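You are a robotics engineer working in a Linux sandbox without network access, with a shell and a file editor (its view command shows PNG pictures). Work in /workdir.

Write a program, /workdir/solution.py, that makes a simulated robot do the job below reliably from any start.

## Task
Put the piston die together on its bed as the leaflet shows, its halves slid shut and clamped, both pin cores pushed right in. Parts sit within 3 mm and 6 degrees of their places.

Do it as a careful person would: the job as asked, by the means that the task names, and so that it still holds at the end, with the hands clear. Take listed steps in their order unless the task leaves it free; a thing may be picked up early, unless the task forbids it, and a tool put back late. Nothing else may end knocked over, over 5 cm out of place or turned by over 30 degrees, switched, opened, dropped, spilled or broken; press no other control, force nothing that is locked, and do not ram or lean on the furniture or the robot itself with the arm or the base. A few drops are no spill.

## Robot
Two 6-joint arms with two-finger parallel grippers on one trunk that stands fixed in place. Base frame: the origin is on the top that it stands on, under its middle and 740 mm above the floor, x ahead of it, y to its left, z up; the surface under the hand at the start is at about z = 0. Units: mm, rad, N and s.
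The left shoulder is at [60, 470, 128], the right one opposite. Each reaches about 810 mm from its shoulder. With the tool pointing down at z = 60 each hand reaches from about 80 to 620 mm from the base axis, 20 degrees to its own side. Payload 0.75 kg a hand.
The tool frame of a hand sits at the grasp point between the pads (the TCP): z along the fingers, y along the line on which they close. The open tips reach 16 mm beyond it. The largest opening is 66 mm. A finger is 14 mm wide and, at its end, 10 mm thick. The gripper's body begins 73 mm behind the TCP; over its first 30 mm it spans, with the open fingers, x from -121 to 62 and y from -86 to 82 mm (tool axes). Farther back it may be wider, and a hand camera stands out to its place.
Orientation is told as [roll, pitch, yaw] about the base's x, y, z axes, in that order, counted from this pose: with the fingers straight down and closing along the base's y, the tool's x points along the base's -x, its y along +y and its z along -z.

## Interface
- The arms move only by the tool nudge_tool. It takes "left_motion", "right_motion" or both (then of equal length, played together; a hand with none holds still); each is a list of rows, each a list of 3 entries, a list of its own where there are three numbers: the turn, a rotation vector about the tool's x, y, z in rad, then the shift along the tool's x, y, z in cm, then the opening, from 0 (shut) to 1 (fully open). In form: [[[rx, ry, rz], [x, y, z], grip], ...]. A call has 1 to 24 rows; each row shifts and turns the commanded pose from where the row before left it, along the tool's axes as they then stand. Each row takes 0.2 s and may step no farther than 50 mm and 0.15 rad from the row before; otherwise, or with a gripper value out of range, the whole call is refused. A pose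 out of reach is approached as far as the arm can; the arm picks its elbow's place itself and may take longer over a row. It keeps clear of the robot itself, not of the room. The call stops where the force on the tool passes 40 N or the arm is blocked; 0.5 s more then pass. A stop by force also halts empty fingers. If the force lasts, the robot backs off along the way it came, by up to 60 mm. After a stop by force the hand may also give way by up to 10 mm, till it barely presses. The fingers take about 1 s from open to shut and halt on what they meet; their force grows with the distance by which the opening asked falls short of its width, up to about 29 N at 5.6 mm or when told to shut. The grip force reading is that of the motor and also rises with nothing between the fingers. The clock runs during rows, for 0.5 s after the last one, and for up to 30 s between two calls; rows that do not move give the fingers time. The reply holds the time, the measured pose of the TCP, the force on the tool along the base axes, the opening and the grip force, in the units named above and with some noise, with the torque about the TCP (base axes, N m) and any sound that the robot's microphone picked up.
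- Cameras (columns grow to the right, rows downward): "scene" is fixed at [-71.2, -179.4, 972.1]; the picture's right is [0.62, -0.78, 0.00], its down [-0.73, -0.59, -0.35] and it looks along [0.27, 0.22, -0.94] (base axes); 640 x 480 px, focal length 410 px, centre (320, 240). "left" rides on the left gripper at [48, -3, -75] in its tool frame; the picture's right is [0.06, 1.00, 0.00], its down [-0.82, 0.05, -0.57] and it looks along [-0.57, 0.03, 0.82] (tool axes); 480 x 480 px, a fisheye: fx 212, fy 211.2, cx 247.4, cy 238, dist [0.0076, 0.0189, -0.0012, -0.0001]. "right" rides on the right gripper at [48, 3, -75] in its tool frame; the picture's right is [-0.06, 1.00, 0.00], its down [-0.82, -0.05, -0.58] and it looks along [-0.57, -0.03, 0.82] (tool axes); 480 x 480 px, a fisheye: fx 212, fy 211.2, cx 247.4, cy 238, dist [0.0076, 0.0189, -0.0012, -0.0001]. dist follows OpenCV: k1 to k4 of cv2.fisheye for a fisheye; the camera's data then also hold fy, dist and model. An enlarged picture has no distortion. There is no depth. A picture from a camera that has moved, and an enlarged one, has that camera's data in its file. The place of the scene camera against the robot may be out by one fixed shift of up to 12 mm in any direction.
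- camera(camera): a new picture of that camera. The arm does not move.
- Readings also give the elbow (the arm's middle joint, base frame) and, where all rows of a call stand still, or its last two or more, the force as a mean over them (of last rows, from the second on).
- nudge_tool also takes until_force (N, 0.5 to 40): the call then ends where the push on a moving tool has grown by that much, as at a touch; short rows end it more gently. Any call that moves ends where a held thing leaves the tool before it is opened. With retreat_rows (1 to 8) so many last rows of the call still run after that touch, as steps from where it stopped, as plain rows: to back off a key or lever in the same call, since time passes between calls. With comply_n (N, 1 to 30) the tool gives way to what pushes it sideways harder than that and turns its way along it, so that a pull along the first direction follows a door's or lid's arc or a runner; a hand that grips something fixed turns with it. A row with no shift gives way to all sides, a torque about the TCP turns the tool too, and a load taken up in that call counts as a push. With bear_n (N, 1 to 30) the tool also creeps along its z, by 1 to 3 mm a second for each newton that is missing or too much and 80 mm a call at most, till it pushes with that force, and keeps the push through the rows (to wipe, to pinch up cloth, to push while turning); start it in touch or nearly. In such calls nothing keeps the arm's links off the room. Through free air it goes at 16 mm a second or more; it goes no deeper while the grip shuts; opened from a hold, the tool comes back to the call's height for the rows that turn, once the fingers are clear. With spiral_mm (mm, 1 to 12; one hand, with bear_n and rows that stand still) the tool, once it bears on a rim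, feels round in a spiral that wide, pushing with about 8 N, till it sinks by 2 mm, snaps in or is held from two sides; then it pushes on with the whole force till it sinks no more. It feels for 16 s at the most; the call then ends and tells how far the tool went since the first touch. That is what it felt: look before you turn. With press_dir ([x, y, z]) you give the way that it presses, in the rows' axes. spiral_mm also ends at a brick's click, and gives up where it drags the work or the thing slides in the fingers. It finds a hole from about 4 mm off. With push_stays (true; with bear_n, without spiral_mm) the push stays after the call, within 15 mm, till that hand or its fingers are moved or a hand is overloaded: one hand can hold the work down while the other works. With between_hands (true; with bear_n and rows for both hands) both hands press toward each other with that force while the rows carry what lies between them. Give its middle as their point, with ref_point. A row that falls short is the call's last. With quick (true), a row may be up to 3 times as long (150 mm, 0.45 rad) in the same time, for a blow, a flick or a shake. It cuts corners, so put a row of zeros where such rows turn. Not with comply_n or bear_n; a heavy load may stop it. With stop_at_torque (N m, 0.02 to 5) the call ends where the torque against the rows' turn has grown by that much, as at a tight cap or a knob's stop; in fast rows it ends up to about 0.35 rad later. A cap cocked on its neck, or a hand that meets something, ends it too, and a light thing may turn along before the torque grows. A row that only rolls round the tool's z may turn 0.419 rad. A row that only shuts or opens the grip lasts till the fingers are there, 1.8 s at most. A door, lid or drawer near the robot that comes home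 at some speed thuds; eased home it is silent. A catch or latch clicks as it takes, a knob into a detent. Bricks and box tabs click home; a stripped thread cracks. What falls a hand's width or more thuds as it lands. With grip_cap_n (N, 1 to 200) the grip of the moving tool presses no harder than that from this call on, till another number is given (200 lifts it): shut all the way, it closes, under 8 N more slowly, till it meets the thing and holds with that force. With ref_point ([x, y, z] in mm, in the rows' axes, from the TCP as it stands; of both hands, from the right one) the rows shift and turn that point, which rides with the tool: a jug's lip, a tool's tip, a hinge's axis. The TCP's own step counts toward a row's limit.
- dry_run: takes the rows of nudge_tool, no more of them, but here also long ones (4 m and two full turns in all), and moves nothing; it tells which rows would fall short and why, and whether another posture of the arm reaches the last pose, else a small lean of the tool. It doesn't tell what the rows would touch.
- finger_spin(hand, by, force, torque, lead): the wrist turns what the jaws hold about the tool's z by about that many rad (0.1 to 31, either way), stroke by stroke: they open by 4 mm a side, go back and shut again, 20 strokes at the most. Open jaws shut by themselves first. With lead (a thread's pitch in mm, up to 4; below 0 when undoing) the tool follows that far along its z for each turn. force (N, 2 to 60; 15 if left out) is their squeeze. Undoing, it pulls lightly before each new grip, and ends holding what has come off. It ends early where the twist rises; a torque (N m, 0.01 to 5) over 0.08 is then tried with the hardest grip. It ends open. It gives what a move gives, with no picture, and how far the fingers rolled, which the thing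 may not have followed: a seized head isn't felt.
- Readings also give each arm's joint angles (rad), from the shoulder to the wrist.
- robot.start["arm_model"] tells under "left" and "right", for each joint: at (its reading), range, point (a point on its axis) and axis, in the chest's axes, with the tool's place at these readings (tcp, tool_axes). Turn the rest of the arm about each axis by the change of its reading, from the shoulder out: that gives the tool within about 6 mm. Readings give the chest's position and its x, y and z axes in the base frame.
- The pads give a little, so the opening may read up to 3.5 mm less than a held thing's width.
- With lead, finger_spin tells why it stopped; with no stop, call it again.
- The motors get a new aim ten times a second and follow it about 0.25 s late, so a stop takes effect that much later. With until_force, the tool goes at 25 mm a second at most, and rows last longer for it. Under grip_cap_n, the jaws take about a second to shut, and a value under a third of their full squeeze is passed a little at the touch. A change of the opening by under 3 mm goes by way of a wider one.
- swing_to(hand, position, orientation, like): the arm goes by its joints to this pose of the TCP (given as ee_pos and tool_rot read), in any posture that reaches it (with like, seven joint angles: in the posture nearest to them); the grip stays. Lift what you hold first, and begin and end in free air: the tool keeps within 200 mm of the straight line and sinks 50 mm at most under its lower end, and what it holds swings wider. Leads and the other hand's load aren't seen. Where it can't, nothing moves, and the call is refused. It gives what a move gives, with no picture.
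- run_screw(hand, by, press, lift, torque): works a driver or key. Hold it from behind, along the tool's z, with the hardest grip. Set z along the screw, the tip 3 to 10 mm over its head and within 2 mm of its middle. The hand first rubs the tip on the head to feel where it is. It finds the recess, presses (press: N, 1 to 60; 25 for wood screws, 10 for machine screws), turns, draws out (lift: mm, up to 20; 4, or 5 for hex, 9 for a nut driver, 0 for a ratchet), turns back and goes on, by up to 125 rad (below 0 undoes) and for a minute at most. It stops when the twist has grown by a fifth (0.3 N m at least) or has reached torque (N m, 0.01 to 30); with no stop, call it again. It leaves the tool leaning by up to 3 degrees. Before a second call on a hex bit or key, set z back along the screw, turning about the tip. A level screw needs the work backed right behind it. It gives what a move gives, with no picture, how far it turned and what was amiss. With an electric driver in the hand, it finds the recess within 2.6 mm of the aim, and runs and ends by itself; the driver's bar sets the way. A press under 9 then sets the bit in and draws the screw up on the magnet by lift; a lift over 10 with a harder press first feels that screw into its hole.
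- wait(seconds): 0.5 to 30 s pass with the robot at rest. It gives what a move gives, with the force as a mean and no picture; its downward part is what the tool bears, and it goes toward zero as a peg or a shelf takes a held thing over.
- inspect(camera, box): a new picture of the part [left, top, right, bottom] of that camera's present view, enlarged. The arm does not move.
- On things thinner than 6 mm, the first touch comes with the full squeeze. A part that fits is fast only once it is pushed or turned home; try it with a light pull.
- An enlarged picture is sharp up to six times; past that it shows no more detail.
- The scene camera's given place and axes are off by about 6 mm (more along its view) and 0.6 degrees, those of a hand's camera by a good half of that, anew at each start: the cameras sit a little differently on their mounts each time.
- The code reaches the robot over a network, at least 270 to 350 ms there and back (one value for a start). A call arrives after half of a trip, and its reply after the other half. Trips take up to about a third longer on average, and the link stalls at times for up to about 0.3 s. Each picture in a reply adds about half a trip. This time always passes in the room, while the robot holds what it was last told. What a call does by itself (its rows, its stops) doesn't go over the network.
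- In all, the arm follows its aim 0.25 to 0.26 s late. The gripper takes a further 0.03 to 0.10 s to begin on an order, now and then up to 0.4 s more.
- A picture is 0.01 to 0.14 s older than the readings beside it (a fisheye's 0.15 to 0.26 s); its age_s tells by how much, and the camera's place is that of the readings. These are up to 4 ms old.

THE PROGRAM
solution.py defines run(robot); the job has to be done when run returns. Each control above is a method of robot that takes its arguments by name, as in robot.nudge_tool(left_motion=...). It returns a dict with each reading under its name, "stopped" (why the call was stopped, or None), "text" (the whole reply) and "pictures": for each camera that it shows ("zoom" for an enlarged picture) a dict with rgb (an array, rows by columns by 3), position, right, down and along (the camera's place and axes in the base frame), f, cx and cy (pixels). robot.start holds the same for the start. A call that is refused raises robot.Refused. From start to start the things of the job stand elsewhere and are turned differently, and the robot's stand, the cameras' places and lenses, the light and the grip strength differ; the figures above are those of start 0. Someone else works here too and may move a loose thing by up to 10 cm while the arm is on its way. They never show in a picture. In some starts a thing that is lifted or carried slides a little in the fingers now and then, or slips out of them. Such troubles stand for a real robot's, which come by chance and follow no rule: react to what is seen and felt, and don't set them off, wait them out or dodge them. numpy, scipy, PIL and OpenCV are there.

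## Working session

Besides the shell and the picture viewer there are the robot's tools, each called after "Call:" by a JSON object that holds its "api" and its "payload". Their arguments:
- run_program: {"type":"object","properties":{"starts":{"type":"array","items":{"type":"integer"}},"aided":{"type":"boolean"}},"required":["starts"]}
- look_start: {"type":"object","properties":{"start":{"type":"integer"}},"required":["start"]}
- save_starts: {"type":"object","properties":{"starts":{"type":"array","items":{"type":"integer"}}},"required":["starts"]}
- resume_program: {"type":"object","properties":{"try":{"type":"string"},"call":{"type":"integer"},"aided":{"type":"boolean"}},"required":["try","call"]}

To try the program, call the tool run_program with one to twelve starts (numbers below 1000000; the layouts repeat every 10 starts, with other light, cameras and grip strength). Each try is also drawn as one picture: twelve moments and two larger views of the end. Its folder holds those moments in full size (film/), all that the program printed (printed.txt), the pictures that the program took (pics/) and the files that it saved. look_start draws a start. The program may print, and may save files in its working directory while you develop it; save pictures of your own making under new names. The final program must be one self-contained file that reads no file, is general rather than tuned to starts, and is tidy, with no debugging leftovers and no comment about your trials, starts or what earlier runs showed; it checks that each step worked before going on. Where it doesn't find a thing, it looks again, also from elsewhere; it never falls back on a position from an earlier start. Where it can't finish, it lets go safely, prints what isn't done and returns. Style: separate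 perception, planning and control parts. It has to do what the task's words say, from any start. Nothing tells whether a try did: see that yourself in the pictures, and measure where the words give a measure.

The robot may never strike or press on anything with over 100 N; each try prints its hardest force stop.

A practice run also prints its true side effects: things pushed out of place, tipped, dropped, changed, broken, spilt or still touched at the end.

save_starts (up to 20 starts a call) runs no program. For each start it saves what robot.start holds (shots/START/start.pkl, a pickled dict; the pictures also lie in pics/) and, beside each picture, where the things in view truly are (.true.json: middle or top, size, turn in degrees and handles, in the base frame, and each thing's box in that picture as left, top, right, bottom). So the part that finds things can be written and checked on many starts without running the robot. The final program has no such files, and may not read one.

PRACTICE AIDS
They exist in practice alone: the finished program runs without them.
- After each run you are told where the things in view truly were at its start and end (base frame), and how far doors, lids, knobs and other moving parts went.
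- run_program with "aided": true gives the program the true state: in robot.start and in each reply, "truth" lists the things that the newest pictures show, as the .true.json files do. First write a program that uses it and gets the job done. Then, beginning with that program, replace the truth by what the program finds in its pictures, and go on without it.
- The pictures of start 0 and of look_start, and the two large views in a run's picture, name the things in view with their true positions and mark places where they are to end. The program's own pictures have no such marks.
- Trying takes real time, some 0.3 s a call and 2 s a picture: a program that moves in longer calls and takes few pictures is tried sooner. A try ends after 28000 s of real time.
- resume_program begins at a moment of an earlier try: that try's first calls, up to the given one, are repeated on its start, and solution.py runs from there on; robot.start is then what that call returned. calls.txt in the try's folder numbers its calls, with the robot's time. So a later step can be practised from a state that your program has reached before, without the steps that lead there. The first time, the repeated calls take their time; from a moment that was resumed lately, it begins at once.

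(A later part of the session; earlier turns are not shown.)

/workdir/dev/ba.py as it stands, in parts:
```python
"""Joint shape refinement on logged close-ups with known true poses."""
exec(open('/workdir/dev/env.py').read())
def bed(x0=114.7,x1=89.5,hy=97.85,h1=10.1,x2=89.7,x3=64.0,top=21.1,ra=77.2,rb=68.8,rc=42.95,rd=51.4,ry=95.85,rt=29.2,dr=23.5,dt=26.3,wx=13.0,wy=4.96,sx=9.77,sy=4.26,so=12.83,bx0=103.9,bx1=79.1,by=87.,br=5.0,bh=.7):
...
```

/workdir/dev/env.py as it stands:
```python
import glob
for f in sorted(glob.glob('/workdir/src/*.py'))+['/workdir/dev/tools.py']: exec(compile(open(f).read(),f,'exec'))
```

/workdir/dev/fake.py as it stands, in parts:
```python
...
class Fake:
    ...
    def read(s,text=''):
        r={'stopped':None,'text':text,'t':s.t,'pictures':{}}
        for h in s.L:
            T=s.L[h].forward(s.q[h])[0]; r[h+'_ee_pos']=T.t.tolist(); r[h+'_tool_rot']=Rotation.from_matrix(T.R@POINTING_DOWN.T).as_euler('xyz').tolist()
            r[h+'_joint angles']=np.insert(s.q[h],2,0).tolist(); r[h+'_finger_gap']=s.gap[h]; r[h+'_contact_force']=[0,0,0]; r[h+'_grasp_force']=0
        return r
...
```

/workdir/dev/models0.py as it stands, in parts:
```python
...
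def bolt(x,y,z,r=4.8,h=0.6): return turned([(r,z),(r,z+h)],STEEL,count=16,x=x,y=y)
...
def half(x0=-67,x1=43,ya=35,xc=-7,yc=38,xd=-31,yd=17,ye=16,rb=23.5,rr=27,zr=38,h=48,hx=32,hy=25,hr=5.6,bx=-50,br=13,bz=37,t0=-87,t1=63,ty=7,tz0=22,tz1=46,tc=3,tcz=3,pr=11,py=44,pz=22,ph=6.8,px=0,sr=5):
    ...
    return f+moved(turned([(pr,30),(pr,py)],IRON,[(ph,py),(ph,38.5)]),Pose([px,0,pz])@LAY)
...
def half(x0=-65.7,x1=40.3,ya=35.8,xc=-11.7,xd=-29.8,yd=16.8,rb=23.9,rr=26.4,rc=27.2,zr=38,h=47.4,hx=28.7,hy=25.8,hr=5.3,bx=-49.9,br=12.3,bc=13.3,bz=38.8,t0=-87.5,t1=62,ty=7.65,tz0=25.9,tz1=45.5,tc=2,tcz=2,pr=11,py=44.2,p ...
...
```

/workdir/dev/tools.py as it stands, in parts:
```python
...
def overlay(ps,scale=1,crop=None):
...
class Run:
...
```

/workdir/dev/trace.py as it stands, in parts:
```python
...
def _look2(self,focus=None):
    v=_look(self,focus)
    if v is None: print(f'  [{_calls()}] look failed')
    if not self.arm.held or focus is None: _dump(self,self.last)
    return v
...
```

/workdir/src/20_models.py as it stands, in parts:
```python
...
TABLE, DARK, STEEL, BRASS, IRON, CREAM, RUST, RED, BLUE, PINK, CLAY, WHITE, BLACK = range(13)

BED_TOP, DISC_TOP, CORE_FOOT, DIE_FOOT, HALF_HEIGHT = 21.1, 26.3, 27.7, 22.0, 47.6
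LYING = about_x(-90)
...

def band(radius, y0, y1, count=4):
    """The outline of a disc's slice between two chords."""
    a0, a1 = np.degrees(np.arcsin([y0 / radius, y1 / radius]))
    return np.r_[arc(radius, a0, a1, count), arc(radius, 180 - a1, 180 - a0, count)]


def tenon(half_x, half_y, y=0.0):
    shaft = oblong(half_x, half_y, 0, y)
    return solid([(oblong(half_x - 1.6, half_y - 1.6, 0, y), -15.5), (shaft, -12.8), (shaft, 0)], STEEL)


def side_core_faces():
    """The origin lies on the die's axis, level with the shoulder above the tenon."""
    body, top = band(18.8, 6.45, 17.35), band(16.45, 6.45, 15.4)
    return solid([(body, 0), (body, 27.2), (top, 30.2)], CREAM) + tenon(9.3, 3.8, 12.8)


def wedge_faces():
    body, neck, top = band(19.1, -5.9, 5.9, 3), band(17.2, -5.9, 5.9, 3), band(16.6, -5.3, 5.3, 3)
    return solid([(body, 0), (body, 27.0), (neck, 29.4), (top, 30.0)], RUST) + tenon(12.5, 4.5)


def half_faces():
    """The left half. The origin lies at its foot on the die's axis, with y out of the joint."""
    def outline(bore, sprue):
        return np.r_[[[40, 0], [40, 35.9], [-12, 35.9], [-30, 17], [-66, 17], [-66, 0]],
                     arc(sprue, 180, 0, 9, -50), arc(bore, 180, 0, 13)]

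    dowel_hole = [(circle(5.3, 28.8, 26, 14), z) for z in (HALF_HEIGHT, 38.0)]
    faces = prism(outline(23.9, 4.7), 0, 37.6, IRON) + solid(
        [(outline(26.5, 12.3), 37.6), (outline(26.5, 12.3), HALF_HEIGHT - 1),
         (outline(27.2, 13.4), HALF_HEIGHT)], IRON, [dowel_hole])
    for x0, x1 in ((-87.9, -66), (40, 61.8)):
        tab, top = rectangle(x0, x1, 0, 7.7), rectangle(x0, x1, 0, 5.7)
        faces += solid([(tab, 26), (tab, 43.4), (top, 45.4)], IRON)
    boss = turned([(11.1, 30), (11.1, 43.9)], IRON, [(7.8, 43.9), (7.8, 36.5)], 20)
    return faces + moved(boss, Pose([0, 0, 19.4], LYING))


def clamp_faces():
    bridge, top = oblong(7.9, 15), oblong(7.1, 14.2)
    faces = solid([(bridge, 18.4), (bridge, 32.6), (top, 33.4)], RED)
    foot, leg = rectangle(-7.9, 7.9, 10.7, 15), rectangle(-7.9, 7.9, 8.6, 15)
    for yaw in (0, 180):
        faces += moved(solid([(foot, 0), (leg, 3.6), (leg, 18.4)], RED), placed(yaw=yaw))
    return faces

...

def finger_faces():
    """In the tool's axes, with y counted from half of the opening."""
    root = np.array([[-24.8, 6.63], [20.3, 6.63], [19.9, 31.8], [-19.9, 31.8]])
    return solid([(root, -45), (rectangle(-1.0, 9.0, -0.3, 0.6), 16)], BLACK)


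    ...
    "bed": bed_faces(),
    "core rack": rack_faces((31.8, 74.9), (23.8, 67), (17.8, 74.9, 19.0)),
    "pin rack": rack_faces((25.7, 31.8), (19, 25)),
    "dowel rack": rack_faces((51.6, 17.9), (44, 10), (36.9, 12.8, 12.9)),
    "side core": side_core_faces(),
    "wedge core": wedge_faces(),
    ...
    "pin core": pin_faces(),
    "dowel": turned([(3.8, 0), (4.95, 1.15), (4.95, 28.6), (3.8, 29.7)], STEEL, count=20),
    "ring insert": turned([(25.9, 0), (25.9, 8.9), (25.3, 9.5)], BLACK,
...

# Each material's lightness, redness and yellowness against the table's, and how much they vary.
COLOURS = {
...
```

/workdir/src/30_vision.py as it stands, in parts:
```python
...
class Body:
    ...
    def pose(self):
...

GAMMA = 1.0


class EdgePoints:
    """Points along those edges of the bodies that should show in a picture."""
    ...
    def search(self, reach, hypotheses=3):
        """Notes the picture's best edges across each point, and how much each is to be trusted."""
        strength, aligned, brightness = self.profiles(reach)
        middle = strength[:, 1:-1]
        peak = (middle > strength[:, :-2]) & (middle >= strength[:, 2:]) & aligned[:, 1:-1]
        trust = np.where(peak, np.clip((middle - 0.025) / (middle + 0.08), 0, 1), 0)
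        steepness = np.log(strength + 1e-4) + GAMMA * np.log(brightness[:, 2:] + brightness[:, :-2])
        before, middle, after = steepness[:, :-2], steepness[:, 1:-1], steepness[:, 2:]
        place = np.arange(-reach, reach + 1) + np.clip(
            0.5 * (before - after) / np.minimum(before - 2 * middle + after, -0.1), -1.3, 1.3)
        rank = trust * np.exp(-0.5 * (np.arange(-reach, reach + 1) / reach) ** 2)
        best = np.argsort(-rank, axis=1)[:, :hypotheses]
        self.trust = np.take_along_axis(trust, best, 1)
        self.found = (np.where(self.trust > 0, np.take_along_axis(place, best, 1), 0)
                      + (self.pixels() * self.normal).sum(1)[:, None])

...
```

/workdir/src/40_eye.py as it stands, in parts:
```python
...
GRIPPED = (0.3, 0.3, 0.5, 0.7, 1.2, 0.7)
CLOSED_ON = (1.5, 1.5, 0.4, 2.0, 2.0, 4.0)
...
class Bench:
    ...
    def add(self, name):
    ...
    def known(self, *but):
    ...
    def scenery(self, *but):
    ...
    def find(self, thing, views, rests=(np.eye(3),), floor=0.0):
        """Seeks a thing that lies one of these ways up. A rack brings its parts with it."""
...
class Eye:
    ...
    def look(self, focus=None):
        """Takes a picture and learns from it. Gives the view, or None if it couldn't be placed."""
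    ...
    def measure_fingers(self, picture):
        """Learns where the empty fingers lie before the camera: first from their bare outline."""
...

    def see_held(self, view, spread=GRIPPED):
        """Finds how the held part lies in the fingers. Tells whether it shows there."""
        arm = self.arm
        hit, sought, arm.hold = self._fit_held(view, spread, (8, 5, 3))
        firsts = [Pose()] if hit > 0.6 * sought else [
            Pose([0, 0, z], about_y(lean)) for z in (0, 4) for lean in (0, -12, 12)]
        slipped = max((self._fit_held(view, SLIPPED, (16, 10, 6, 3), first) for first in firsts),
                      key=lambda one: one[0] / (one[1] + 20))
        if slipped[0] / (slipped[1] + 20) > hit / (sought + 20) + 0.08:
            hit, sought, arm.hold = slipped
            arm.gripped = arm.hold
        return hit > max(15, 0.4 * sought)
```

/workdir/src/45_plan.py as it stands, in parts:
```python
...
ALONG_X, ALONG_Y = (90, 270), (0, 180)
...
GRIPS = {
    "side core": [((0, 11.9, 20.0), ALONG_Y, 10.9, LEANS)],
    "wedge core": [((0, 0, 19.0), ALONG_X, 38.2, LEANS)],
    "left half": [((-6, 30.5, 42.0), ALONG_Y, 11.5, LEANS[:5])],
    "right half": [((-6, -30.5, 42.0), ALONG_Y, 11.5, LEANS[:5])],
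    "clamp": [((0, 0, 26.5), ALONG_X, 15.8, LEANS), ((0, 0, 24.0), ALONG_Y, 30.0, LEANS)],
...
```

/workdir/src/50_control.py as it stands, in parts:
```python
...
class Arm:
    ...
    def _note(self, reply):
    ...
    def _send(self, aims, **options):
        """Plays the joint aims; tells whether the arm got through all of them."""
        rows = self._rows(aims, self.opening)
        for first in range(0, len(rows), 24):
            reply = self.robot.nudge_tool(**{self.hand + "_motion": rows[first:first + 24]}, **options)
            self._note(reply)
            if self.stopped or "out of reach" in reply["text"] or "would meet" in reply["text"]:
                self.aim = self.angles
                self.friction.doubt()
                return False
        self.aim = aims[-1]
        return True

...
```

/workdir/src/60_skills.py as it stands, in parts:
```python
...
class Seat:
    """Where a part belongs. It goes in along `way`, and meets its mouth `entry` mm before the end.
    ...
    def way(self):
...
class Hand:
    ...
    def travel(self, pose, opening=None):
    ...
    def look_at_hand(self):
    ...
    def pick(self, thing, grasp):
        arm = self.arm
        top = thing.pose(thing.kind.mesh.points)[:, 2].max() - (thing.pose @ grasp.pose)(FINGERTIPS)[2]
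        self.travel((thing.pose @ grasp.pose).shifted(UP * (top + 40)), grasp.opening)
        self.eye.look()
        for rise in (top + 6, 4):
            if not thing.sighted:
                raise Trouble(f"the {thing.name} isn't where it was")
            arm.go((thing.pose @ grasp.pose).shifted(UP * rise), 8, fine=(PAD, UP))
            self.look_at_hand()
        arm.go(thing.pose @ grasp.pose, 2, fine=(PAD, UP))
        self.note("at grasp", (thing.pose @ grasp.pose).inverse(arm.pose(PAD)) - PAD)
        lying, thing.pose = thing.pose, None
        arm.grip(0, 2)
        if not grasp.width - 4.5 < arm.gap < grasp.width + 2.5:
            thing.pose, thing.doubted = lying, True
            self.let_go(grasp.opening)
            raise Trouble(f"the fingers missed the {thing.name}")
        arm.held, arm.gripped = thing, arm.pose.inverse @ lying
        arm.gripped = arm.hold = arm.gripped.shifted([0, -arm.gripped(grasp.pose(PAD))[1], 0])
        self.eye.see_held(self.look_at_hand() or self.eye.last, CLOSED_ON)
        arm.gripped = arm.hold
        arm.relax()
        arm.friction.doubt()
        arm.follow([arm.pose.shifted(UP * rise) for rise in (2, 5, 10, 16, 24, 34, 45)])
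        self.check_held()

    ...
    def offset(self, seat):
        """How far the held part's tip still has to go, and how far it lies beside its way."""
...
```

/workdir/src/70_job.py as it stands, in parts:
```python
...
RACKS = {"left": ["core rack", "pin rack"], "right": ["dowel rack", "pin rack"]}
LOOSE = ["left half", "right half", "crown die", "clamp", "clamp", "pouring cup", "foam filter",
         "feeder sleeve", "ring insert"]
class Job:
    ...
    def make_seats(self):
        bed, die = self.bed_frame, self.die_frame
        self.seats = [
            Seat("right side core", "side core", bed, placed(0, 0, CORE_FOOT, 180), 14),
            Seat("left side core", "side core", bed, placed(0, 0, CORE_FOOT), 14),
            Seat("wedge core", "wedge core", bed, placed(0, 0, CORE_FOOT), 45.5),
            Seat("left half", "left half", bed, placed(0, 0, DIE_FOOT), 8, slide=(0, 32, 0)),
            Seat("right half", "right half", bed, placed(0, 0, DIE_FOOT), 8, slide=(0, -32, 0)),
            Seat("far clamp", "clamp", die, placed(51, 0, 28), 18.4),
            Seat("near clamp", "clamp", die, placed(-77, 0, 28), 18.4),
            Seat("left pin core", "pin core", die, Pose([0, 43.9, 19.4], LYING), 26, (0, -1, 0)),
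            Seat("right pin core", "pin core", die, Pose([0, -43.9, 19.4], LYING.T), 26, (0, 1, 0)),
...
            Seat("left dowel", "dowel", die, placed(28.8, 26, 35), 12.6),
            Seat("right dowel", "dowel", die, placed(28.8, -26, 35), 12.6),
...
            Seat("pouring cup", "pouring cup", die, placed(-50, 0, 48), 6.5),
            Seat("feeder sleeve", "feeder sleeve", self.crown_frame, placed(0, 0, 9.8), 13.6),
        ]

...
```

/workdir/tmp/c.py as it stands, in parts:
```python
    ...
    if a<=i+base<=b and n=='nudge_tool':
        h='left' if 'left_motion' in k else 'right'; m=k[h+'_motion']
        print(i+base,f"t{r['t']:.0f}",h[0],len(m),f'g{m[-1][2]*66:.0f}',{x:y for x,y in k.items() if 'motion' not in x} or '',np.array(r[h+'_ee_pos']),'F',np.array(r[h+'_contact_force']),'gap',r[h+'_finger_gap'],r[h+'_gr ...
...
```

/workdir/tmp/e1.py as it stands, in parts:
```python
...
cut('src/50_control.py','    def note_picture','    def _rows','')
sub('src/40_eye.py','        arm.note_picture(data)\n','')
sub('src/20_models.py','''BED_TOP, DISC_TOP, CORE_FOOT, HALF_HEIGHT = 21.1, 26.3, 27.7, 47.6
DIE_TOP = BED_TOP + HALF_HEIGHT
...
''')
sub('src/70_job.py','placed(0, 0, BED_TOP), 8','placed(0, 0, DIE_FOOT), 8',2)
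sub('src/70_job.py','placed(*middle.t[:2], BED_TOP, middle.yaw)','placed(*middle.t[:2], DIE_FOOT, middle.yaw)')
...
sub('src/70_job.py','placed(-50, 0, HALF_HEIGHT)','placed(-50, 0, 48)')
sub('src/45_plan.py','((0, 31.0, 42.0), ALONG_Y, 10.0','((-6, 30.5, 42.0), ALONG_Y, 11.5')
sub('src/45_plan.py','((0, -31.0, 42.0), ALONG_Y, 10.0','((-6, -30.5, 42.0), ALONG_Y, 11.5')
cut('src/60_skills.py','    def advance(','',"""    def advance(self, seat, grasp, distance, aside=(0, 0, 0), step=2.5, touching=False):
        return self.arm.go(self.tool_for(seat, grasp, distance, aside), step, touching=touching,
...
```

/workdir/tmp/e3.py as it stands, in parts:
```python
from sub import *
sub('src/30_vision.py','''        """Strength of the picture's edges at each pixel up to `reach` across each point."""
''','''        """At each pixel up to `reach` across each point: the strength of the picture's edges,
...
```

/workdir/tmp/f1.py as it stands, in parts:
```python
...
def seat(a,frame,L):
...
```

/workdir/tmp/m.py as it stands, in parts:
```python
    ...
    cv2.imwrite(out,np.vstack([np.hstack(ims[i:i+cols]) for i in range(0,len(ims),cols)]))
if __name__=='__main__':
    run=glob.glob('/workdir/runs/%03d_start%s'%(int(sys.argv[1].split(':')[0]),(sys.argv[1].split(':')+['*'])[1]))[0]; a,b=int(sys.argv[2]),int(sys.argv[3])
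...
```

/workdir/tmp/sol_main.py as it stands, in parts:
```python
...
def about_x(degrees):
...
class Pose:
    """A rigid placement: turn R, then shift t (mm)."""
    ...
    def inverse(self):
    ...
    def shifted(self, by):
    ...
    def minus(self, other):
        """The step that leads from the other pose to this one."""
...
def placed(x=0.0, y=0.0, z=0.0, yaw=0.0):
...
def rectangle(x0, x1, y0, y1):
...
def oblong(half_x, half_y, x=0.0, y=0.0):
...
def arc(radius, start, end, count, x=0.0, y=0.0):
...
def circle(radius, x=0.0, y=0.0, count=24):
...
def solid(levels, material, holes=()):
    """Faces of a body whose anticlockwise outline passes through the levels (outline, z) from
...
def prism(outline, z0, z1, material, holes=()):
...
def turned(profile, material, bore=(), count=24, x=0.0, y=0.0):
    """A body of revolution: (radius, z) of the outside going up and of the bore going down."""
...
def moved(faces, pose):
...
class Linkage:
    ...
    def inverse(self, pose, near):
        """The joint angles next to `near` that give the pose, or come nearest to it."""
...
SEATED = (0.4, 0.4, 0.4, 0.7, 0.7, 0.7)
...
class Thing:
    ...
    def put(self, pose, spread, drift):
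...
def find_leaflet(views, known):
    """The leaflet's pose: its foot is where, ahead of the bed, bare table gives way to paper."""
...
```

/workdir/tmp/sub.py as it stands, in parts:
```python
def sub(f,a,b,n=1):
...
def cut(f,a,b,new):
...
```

```bash
cd /workdir && cp -r src tmp/src_old && cat > tmp/e4.py <<'P'
from sub import *
sub('src/30_vision.py','GAMMA = 1.0\n\n\n','')
sub('src/30_vision.py','np.log(strength + 1e-4) + GAMMA * np.log(brightness[:, 2:] + brightness[:, :-2])','np.log((strength + 1e-4) * (brightness[:, 2:] + brightness[:, :-2]))')
cut('src/20_models.py','BED_TOP, DISC_TOP','def band','''BED_TOP, DISC_TOP, HALF_HEIGHT = 21.7, 26.7, 47.8
LYING = about_x(-90)


def bolts(xs, ys, low, high):
    return [face for x in xs for y in ys
            for face in turned([(5.0, low), (5.0, high)], STEEL, count=12, x=x, y=y)]


def sockets(apart, top, bottom):
    sizes = (13.05, 5.15), (9.9, 4.35, 0, apart), (9.9, 4.35, 0, -apart)
    return [[(oblong(*size), top), (oblong(*size), bottom)] for size in sizes]


def bed_faces():
    """The origin lies on the table under the die's axis; the halves slide along y."""
    return (prism(rectangle(-115, 90, -98.05, 98.05), 0, 10, DARK)
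            + prism(rectangle(-90, 64.05, -98.05, 98.05), 10, BED_TOP, DARK)
            + prism(rectangle(-77.45, -69.65, -96.1, 96.1), BED_TOP, 29.85, BRASS)
            + prism(rectangle(44, 51.55, -96.1, 96.1), BED_TOP, 29.85, BRASS)
            + prism(circle(23.5, count=28), BED_TOP, DISC_TOP, STEEL,
                    sockets(12.75, DISC_TOP, BED_TOP + 0.5))
            + bolts((-104.1, 79.3), (-87.3, 87.3), 10, 11))


def rack_faces(plate, bolt, block=None, holes=()):
    faces = prism(oblong(*plate), 0, 2.2, DARK) + bolts((-bolt[0], bolt[0]), (-bolt[1], bolt[1]), 2.2, 3.9)
    return faces + (prism(oblong(*block[:2]), 2.2, block[2], DARK, holes) if block else [])


''')
cut('src/20_models.py','def tenon','def finger_faces','''def tenon(half_x, half_y, y=0.0):
    shaft = oblong(half_x, half_y, 0, y)
    return solid([(oblong(half_x - 1.6, half_y - 1.6, 0, y), -15), (shaft, -12.3), (shaft, 0)], STEEL)


def side_core_faces():
    """The origin lies on the die's axis, level with the shoulder above the tenon."""
    body, top = band(19, 6.25, 17.3, 5), band(16.6, 6.25, 15.5, 5)
    return solid([(body, 0), (body, 27.6), (top, 31.3)], CREAM) + tenon(9.4, 3.9, 12.75)


def wedge_faces():
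    body, top = band(19.1, -5.9, 5.9, 3), band(16.75, -5.9, 5.9, 3)
    return solid([(body, 0), (body, 27.8), (top, 31.2)], RUST) + tenon(12.6, 4.7)


def half_faces():
    """The left half. The origin lies at its foot on the die's axis, with y out of the joint."""
    def outline(bore, sprue):
        return np.r_[[[40, 0], [40, 36.05], [-12, 36.05], [-30.15, 16.9], [-66.2, 16.9], [-66.2, 0]],
                     arc(sprue, 180, 0, 9, -50), arc(bore, 180, 0, 13)]

    dowel_hole = [(circle(5.35, 29, 26, 14), z) for z in (HALF_HEIGHT, 39.0)]
    faces = prism(outline(24.1, 4.9), 0, 38.2, IRON) + solid(
        [(outline(26.65, 12.4), 38.2), (outline(26.65, 12.4), HALF_HEIGHT - 0.8),
         (outline(26.7, 13.7), HALF_HEIGHT)], IRON, [dowel_hole])
    for x0, x1 in ((-88.2, -66.2), (40, 62.2)):
        tab, top = rectangle(x0, x1, 0, 8), rectangle(x0, x1, 0, 6)
        faces += solid([(tab, 26.2), (tab, 44), (top, 45.95)], IRON)
    boss = turned([(11.4, 36.1), (11.4, 44)], IRON, [(8, 44), (8, 37)], 20)
    return faces + moved(boss, Pose([0, 0, 20.3], LYING))


def clamp_faces():
    faces = prism(oblong(7.95, 14.9), 18.8, 32.9, RED)
    foot, leg = rectangle(-7.95, 7.95, 10.6, 14.9), rectangle(-7.95, 7.95, 8.4, 14.9)
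    for yaw in (0, 180):
        faces += moved(solid([(foot, 0), (leg, 3.8), (leg, 18.8)], RED), placed(yaw=yaw))
    return faces


def pin_faces():
    """The origin lies where the shank leaves the head, with z toward the head."""
    return (turned([(4.6, -25.8), (5.7, -24.7), (5.7, 0)], STEEL, count=20)
            + turned([(10.8, 0.3), (10.8, 17), (10, 17.8)], BRASS))


def crown_faces():
    outline = np.r_[arc(31.05, 92, 268, 15), arc(10.3, -92, 0, 6, 29, -26), arc(10.3, 0, 92, 6, 29, 26)]
    holes = [[(circle(6.0, 29, y, 14), z) for z in (9.6, 0)] for y in (-26, 26)]
    return prism(outline, 0, 9.6, BLUE, holes) + turned(
        [(18.85, 9.6), (18.85, 23.3)], BLUE,
        [(14, 23.3), (13.5, 22.4), (13.5, 9.8), (8.4, 9.8), (8.4, 9.65)], 28)


''')
cut('src/20_models.py','    "core rack": rack_faces','    "side core": side','''    "core rack": rack_faces((32.1, 75.25), (24.1, 67.3), (17.85, 75.25, 19.5), sockets(52.1, 19.5, 11)),
    "pin rack": rack_faces((26.3, 32.4), (19.1, 25.1)),
    "dowel rack": rack_faces((52.4, 18.4), (44.2, 10.15), (37.1, 13.2, 13.4)),
''')
cut('src/20_models.py','    "dowel": turned','# Each material','''    "dowel": turned([(3.8, 0), (4.95, 1.2), (4.95, 28.3), (3.9, 29.6)], STEEL, count=20),
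    "ring insert": turned([(26.05, 0), (26.05, 9.2)], BLACK, [(21.05, 9.2), (21.05, 0)], 32),
    "foam filter": turned([(11.8, 0), (11.8, 16.2)], PINK),
    "crown die": crown_faces(),
    "pouring cup": turned([(16.1, 0), (16.1, 18), (20.7, 32), (21.2, 39.8)], CLAY,
                          [(17.95, 39.8), (12, 2)], 28),
    "feeder sleeve": turned([(13.05, 0), (13.05, 35.4)], WHITE, [(8, 35.4), (8, 0)], 28),
}

# What each rack holds, and where.
SEATS = {
    "core rack": [("side core", placed(0, 39.35, 19.7)), ("side core", placed(0, -39.35, 19.7, 180)),
                  ("wedge core", placed(0, 0, 19.7))],
    "pin rack": [("pin core", Pose([0, 4, 14.8], LYING))],
    "dowel rack": [("dowel", placed(-24, 0, 3.8)), ("dowel", placed(24, 0, 3.8))],
}

''')
cut('src/70_job.py','            Seat("right side core"','        ]','''            Seat("right side core", "side core", bed, placed(0, 0, DISC_TOP, 180), 15),
            Seat("left side core", "side core", bed, placed(0, 0, DISC_TOP), 15),
            Seat("wedge core", "wedge core", bed, placed(0, 0, DISC_TOP), 46),
            Seat("left half", "left half", bed, placed(0, 0, BED_TOP), 8, slide=(0, 32, 0)),
            Seat("right half", "right half", bed, placed(0, 0, BED_TOP), 8, slide=(0, -32, 0)),
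            Seat("far clamp", "clamp", die, placed(51, 0, 28), 18),
            Seat("near clamp", "clamp", die, placed(-77, 0, 28), 18),
            Seat("left pin core", "pin core", die, Pose([0, 44, 20.3], LYING), 26, (0, -1, 0)),
            Seat("right pin core", "pin core", die, Pose([0, -44, 20.3], LYING.T), 26, (0, 1, 0)),
            Seat("ring insert", "ring insert", die, placed(0, 0, 38), 10, short=6.5),
            Seat("left dowel", "dowel", die, placed(29, 26, 35), 13),
            Seat("right dowel", "dowel", die, placed(29, -26, 35), 13),
            Seat("foam filter", "foam filter", die, placed(-50, 0, 38), 10),
            Seat("crown die", "crown die", die, placed(0, 0, 48), 18),
            Seat("pouring cup", "pouring cup", die, placed(-50, 0, 48), 7),
            Seat("feeder sleeve", "feeder sleeve", self.crown_frame, placed(0, 0, 10), 14),
''')
sub('src/70_job.py','DIE_FOOT','BED_TOP')
sub('src/60_skills.py','[14.0]','[15.0]')
sub('src/45_plan.py','(0, 11.9, 20.0)','(0, 11.8, 21.0)')
sub('src/45_plan.py','(0, 0, 19.0), ALONG_X','(0, 0, 20.0), ALONG_X')
P
(cd tmp && python e4.py)
cat > dev/reperceive.py <<'P'
"""Re-runs the perception on a logged try, with the present src; prints offsets at the watches."""
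exec(open('/workdir/dev/env.py').read())
class Stub:
    Refused=Exception
    def __init__(s,log): s.log=log; s.start=log[0][2]; s.i=0
    def swing_to(s,**k): return s.start
    def camera(s,**k): return s.log[s.i][2]
    inspect=camera
def reperceive(n,start='*',last=9999,verbose=True,hook=None):
    R=Run(n,start); rob=Stub(R.log); job=Job(rob); H={h.arm.hand:h for h in job.hands}; seats={s.label:s for s in job.seats}; bench=job.bench
    first=[i for i,l in enumerate(R.log) if l[2].get('tag')][0]; st=R.states[first-1]; out=[]; views=[]; racks={h:[bench.add(n) for n in RACKS[h]] for h in H}; own={h:[] for h in H}; hist=[]
    for i,(name,k,r) in enumerate(R.log):
        if i>last: break
        rob.i=i; seat=seats.get(r.get('tag'))
        if i==first:
            V=own['right']+own['left']; bench.leaflet=find_leaflet(V,bench.scenery())
            for nm in LOOSE: bench.find(bench.add(nm),V)
        if name=='nudge_tool':
            hn='left' if 'left_motion' in k else 'right'; h=H[hn]; a=h.arm; g=k[hn+'_motion'][-1][2]; was=a.pose; a._note(r)
            if len(k[hn+'_motion'])>2: h.calibration.travel(np.linalg.norm(a.pose.minus(was)*[1,1,1,100,100,100]))
            if g==0 and not a.held and seat:
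                th=min([t for t in bench.known() if t.name==seat.name],key=lambda t:np.linalg.norm(t.centre-was.t)); ly,th.pose=th.pose,None
                a.held=th; g0=a.pose.inverse@ly; a.gripped=a.hold=g0.shifted([0,-g0(GRIPS[th.name][0][0])[1],0]); h.fresh=True; hist=[]
            elif g>0 and a.held:
                p=a.pose@a.hold; rep=a.held.kind.repeats; spin=round((seat.pose.inverse@p).yaw/180)*180 if rep==2 else 0
                a.held.put(seat.pose@placed(yaw=spin),SEATED,SEATED); a.held.fitted=True; seat.thing=a.held; a.held=None
                out.append((seat.label,hist)); print(f'{seat.label:16s}',*['| %d %s'%(c,np.round(v,1)) for c,v in hist[-2:]])
            elif a.held and seat and h.offset(seat)[0]<seat.short+3: h.pre=(i,off(h,seat))
        elif name in('camera','inspect'):
            h=H[k['camera']]; a=h.arm
            v=h.eye.look(None if name=='camera' else np.array([200.,0,0]))
            if v is None: print(i,'look failed')
            if not seat:
                h.eye.measure_fingers(h.eye.last.picture); own[a.hand]+=[v] if v else []
                for rk in racks[a.hand]:
                    if rk.pose is None: bench.find(rk,own[a.hand])
            if a.held and name=='inspect':
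                if h.fresh: h.eye.see_gripped(h.eye.last); h.fresh=False
                else:
                    if h.offset(seat)[0]<seat.short+3: hist.append((i-1,off(h,seat)))
                    h.eye.see_held(h.eye.last); hist.append((i,off(h,seat)))
                    if verbose and h.offset(seat)[0]<seat.entry+3 and h.offset(seat)[0]>seat.short+3: print('     at',i,np.round(hist[-1][1],1))
            if hook: hook(job,h,i,seat)
    return job
def off(h,seat):
    """left, beside along tool x (or up, for pins), tool y, pitch, roll, yaw"""
    left,b=h.offset(seat); T=h.arm.pose; p=T@h.arm.hold; ax=np.cross(seat.pose.R[:,2],p.R[:,2])
    if seat.local_slide.any(): b=b-seat.frame().R[:,1]*(b@seat.frame().R[:,1])
    return np.r_[left,b[2] if abs(seat.way[2])<.5 else b@T.R[:,0],b@T.R[:,1],np.degrees(ax@T.R[:,1]),np.degrees(ax@T.R[:,0])]
if __name__=='__main__':
    for a in sys.argv[1:]:
        a=a.split(':'); reperceive(int(a[0]),*a[1:2],*map(int,a[2:]))
P
cat >> tmp/e4b.py <<'P'
from sub import *
sub('src/40_eye.py','''    def see_held(self, view, spread=GRIPPED):''','''    def see_gripped(self, view):
        """Finds how the fingers have moved the part in closing on it."""
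        self.see_held(view, CLOSED_ON)
        self.arm.gripped = self.arm.hold

    def see_held(self, view, spread=GRIPPED):''')
sub('src/60_skills.py','''        self.eye.see_held(self.look_at_hand() or self.eye.last, CLOSED_ON)
        arm.gripped = arm.hold
''','''        self.eye.see_gripped(self.look_at_hand() or self.eye.last)
''')
P
(cd tmp && python e4b.py); export OMP_NUM_THREADS=1; time (python dev/reperceive.py 22:1 > tmp/o1.txt 2>&1 & python dev/reperceive.py 20:0 21:9:150 > tmp/o2.txt 2>&1; wait); cat tmp/o1.txt tmp/o2.txt
```

```text
     at 36 [17.4 -1.6 -0.1 -0.9 -0.2]
right side core  | 41 [ 0.7  0.   0.8 -0.3 -0.1] | 42 [ 0.8  0.1  0.3 -0.3  0.4]
     at 71 [15.8 -2.5 -0.9 -0.3 -0.1]
left side core   | 83 [ 0.5 -0.1 -0.3  0.1 -0.3] | 84 [ 0.5 -0.1 -0.   0.  -0.5]
     at 111 [48.4  1.3  0.3 -0.1  0.7]
     at 113 [48.1  1.2  0.1 -0.2  0.9]
     at 115 [47.1 -1.8 -0.6 -0.6  1.2]
     at 117 [46.6 -1.1  0.5 -0.3  0.5]
wedge core       | 128 [-0.3 -0.8  0.6 -0.8 -0.2] | 129 [ 0.  -0.2 -0.2 -0.2  0.8]
left half        | 160 [ 0.4 -0.4 -0.   0.2 -0.3] | 161 [ 0.4 -0.3 -0.   0.3 -0.4]
177 look failed
right half       | 195 [ 0.3 -0.5  0.   0.1  0.3] | 196 [ 0.3 -0.4  0.   0.1  0.3]
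     at 226 [19.7  0.7 -1.2  1.4 -0.3]
far clamp        | 231 [-0.3  0.5 -0.2  1.8 -0.1] | 232 [-0.1  0.5 -0.2  1.7  0. ]
248 look failed
     at 261 [20.4  0.8  0.6 -1.4 -0.2]
     at 263 [18.7  0.4 -0.3 -1.1  0.1]
near clamp       | 268 [-0.2  1.2  0.6 -0.9 -0.1] | 269 [-0.1  1.3  0.5 -0.9  0.1]
left pin core    | 301 [ 0.2 -0.1  0.7 -1.5  0. ] | 302 [ 0.2  0.1  0.8 -1.8  0. ]
     at 333 [28.1 -1.   0.1 -1.   0. ]
     at 335 [27.7 -1.   0.1 -1.   0. ]
     at 337 [27.3 -1.2 -0.1 -1.   0. ]
     at 341 [23.7 -1.  -1.2 -3.5  0. ]
     at 353 [28.8 -2.3 -1.7 -0.7  0. ]
     at 355 [28.4 -2.1 -1.1 -0.7  0. ]
     at 359 [24.5 -0.9 -1.3 -3.3  0. ]
     at 372 [23.8  0.1 -0.6 -4.2 -0. ]
     at 380 [24.6 -0.3 -1.7 -2.   0.1]
     at 396 [25.3 -2.5 -1.  -1.9 -0. ]
     at 410 [23.7 -0.3 -1.3 -0.7 -0.1]
     at 38 [16.3 -0.5  0.4 -0.4  0.1]
     at 40 [15.1 -1.5 -0.4 -0.6  0.3]
     at 42 [15.  -1.6 -0.7 -0.7  0.4]
     at 44 [14.9 -1.5 -0.7 -0.8  0.6]
     at 46 [14.8 -1.5  1.5 -0.9  0.1]
     at 63 [15.6 -1.7  3.1 -0.4 -0.5]
     at 77 [15.5 -0.9  0.1 -0.5 -0.5]
right side core  | 83 [ 0.1  0.2  0.7 -0.5  1. ] | 84 [ 0.2 -0.2  0.1 -1.1  1.7]
     at 107 [17.7  1.2  2.2 -0.2 -0.1]
     at 109 [17.2  0.6 -1.3 -0.3  0.9]
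     at 111 [16.8 -0.4 -0.6 -0.1  1. ]
     at 113 [16.1 -0.5 -0.2 -0.1  0.9]
left side core   | 117 [ 0.1 -0.3  0.   0.   0.3] | 118 [ 0.  -0.2  0.   0.1  0.4]
     at 151 [49.  -1.2  1.1 -0.8  0.6]
wedge core       | 162 [-0.2 -1.2  0.2 -0.9  0.3] | 163 [-0.  -1.6  0.1 -1.4  0.6]
left half        | 196 [-0.1 -0.1  0.   0.3 -0.6] | 197 [-0.2 -0.3  0.   0.1 -0.7]
     at 223 [10.7  1.6 -0.1  0.6  0.7]
     at 225 [10.7  1.7 -0.1  0.8  0.8]
     at 227 [10.2  1.6 -0.1  0.7  1. ]
     at 229 [10.2 -5.   0.3 -6.2  0.3]
     at 231 [ 8.8 -5.3  0.3 -6.  -0.8]
     at 241 [ 9.9 -2.3  0.2 -1.7 -0.6]
     at 243 [ 9.9 -2.7  0.2 -1.7 -0.8]
right half       | 250 [ 0.8  0.2 -0.   0.   0.2] | 251 [ 0.8  0.  -0.   0.1 -0.1]
far clamp        | 287 [ 0.5 -1.1  0.8 -3.1 -0.4] | 288 [ 0.5 -1.2  0.7 -3.2 -0.2]
     at 315 [20.  -0.6  1.1 -0.9  0.3]
     at 317 [18.1 -1.3  0.8 -1.1  0. ]
     at 319 [16.6 -1.1  1.1 -0.9 -0.2]
     at 321 [16.7  0.3  0.  -0.5  0. ]
near clamp       | 325 [-0.2 -0.4 -0.5 -0.5  0.2] | 326 [-0.5 -0.4 -0.5 -0.3  0.3]
     at 36 [17.8 -0.3  0.  -0.9  0.3]
     at 38 [17.2 -0.5 -0.3 -1.   0.4]
right side core  | 43 [-0.3 -0.5  0.5 -1.8  0.1] | 44 [-0.3 -0.5  0.2 -1.7  0.5]
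left side core   | 72 [ 0.2 -0.2 -0.4 -0.1  0.2] | 73 [ 0.3 -0.1 -0.5  0.1  0.4]
wedge core       | 112 [ 0.2 -1.2  0.4 -1.   0.5] | 113 [ 0.2 -0.2  0.1  0.4  0.9]
left half        | 144 [ 0.6 -0.4 -0.   0.2 -0.4] | 145 [ 0.6 -0.4 -0.   0.  -0.6]
real	3m20.121s
user	5m33.082s
sys	0m2.715s
```

```bash
cd /workdir
python - <<'P'
import pickle,re,collections
for run in ('022_start1','021_start9','020_start9','020_start0'):
    L=pickle.load(open(f'runs/{run}/log.pkl','rb')); C=collections.defaultdict(list)
    for i,(n,k,r) in enumerate(L):
        for line in re.split(r'[\n]|\. ',r.get('text','')):
            C[re.sub(r'[-\d\.]+','#',line)[:170]].append(i)
    for k,v in C.items():
        if len(v)<25: print(run,len(v),v[:8],k)
print(L[100][2]['text'] if 0 else L[101][2]['text'][:1500], L[101][2].keys())
P
```

```text
022_start1 9 [17, 48, 90, 135, 168, 203, 238, 275] every row is in reach
021_start9 5 [4, 6, 8, 10, 153] right joints allow a turn about the tool's z of: [#, #]
021_start9 19 [5, 7, 9, 12, 14, 16, 20, 31] taken
021_start9 5 [17, 50, 79, 119, 152] every row is in reach
020_start9 4 [4, 6, 8, 10] right joints allow a turn about the tool's z of: [#, #]
020_start9 17 [5, 7, 9, 12, 14, 16, 20, 31] taken
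020_start9 4 [17, 121, 223, 267] every row is in reach
020_start9 17 [166, 172, 176, 178, 180, 190, 192, 194] stopped in row # (left hand): the force on the tool passed its limit at # N (the readings are from after the stop); the commanded pose is now the measured one
020_start9 1 [296] stopped in row # (left hand): the held thing left the tool; the commanded pose is now the measured one
020_start0 7 [17, 90, 124, 169, 204, 259, 294] every row is in reach
t: 209.0
left_ee_pos: [276.1, 417.8, 54.8]
left_tool_rot: [-0.051, -0.012, 0.021]
left_contact_force: [-1.0, 0.2, 1.8]
left_wrist_torque: [0.03, 0.0, -0.01]
left_finger_gap: 10.5
left_grasp_force: 29.4
left_joint angles: [0.195, -0.271, 0.0, 2.482, 0.059, 0.911, 0.18]
left_elbow: [36.3, 474.0, 433.4]
right_ee_pos: [258.5, -402.4, 220.2]
right_tool_rot: [0.004, 0.011, 0.031]
right_contact_force: [-0.2, -0.7, -0.3]
right_wrist_torque: [0.0, -0.03, 0.01]
right_finger_gap: 65.7
right_grasp_force: 0.1
right_joint angles: [0.321, -0.49, 0.0, 2.063, 0.007, 1.578, 0.29]
right_elbow: [-24.1, -500.3, 421.6]
left joints allow a turn about the tool's z of: [3.142, -2.793]
chest position: [0.1, -0.1, 128.1]
chest axes: [[1.0, 0.0, 0.0], [0.0, 1.0, 0.0], [0.0, 0.0, 1.0]] dict_keys(['stopped', 'text', 't', 'left_ee_pos', 'left_tool_rot', 'left_contact_force', 'left_wrist_torque', 'left_finger_gap', 'left_grasp_force', 'left_joint angles', 'left_elbow', 'right_ee_pos', 'right_tool_rot', 'right_contact_force', 'right_wrist_torque', 'right_finger_gap', 'right_grasp_force', 'right_joint angles', 'right_elbow', "left joints allow a turn about the tool's z of", 'chest position', 'chest axes', 'pictures', 'tag'])
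```

```bash
cd /workdir && sed -n '/== 3/,$p' runs/020_start9/printed.txt | cut -c1-130 | head -40; python tmp/c.py 20:9 274 297
```

```text
== 3 left half at call 266
  [267] grasp left 46.60 [-0.98 -0.2  -0.  ] [-1.   -0.03  0.  ]
  [274] at grasp [-0.17  0.11 -0.24]
  [276] held True  [-0.    0.95  0.21] [-0.04  0.05 -0.85] 11.7
  [281] held True slip [-2.98 -0.51  2.64] [  0.19 -15.88  -1.49] 10.4
  [283] look failed
  [283] held True slip [-0.7  -0.01  1.81] [-0.62 -8.69 -0.12] 10.4
  [283] line 4.35 [10.05  1.36 -0.  ] 9.20
  [285] held True slip [-1.91 -0.61  2.14] [-1.44 -8.25 -2.83] 10.3
  [285] line 1.09 [ 7.61  1.29 -0.  ] 8.71
  [287] held True slip [-0.72 -0.48  1.64] [-0.69 -6.97 -2.61] 10.2
  [287] line -0.02 [ 7.29  0.99 -0.  ] 8.06
  [289] held True slip [-0.02 -0.25  0.74] [-0.31 -6.31 -1.7 ] 10.4
  [289] line -0.76 [ 7.    1.04 -0.  ] 7.12
  [291] held True  [-0.26 -0.14  0.74] [-2.1  -5.17 -0.17] 10.4
  [291] line -1.35 [ 6.6   1.04 -0.  ] 5.83
  [293] held True slip [-0.21 -0.71  0.64] [-1.81 -4.05 -4.21] 10.3
  [293] line -0.92 [ 6.15  2.44 -0.  ] 6.65
  [294] feed 6.59 [ 1.85  0.74 -0.  ] [-4.8  7.1 -1. ]
  [295] held True  [-0.4  -0.09  0.81] [-0.48 -4.1  -0.11] 9.8
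  [295] fed 4.66
Traceback (most recent call last):
  File "solution.py", line 1981, in run
    print(f'== {n} {seat.label} at call {_calls()}'); robot.tag=seat.label; job.fit(seat)
                                                                            ~~~~~~~^^^^^^
  File "solution.py", line 1899, in fit
    hand.insert(seat, grasp)
    ~~~~~~~~~~~^^^^^^^^^^^^^
  File "solution.py", line 1791, in insert
    self.watch()
    ~~~~~~~~~~^^
  File "solution.py", line 1728, in watch
    self.check_held()
    ~~~~~~~~~~~~~~~^^
  File "solution.py", line 1714, in check_held
    raise Trouble(f"the {thing.name} slipped out of the fingers")
<run_path>.Trouble: the left half slipped out of the fingers
274 t508 l 5 g24  [196.7 197.1  54.2] F [0.1 0.4 1.8] gap 24.0 0.1   
275 t510 l 2 g0  [196.7 197.   54.1] F [-0.9 -0.2  7.9] gap 11.7 32.9   
277 t512 l 1 g0  [196.6 197.1  54.1] F [-0.3 -0.8  0.5] gap 11.7 32.5   
278 t515 l 10 g0  [194.1 200.   93.6] F [  0.1  -0.8 -10.6] gap 10.4 32.9   
279 t519 l 16 g0  [214.3  59.8 111.3] F [-0.4 -0.4 -5.6] gap 10.4 32.6   
282 t525 l 7 g0  [215.   62.9  92.5] F [-2.7  6.1 -7.6] gap 10.4 32.9   
284 t529 l 5 g0  [215.6  62.1  91.3] F [-3.5  6.7 -7.6] gap 10.3 33.0   
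286 t533 l 5 g0  [217.3  63.1  90.9] F [-2.6  5.3 -7. ] gap 10.2 32.9   
288 t538 l 5 g0  [219.1  63.4  89.3] F [-4.1  6.3 -5.9] gap 10.4 32.5   
290 t541 l 5 g0  [221.3  62.9  88.1] F [-4.   6.5 -7.3] gap 10.4 33.4   
292 t544 l 4 g0  [221.6  63.   87.8] F [-4.5  4.8 -5.7] gap 10.3 33.0   
294 t549 l 6 g0  [223.4  64.6  84.2] F [-4.8  7.1 -1. ] gap 9.8 33.3   
296 t552 l 7 g0  [222.8  63.2  97.1] F [ 0.7 -0.1 -0.2] gap 0.1 24.6 stopped in row 5 (left hand): the held thing left the tool; the commanded pose is now the measured one  
```

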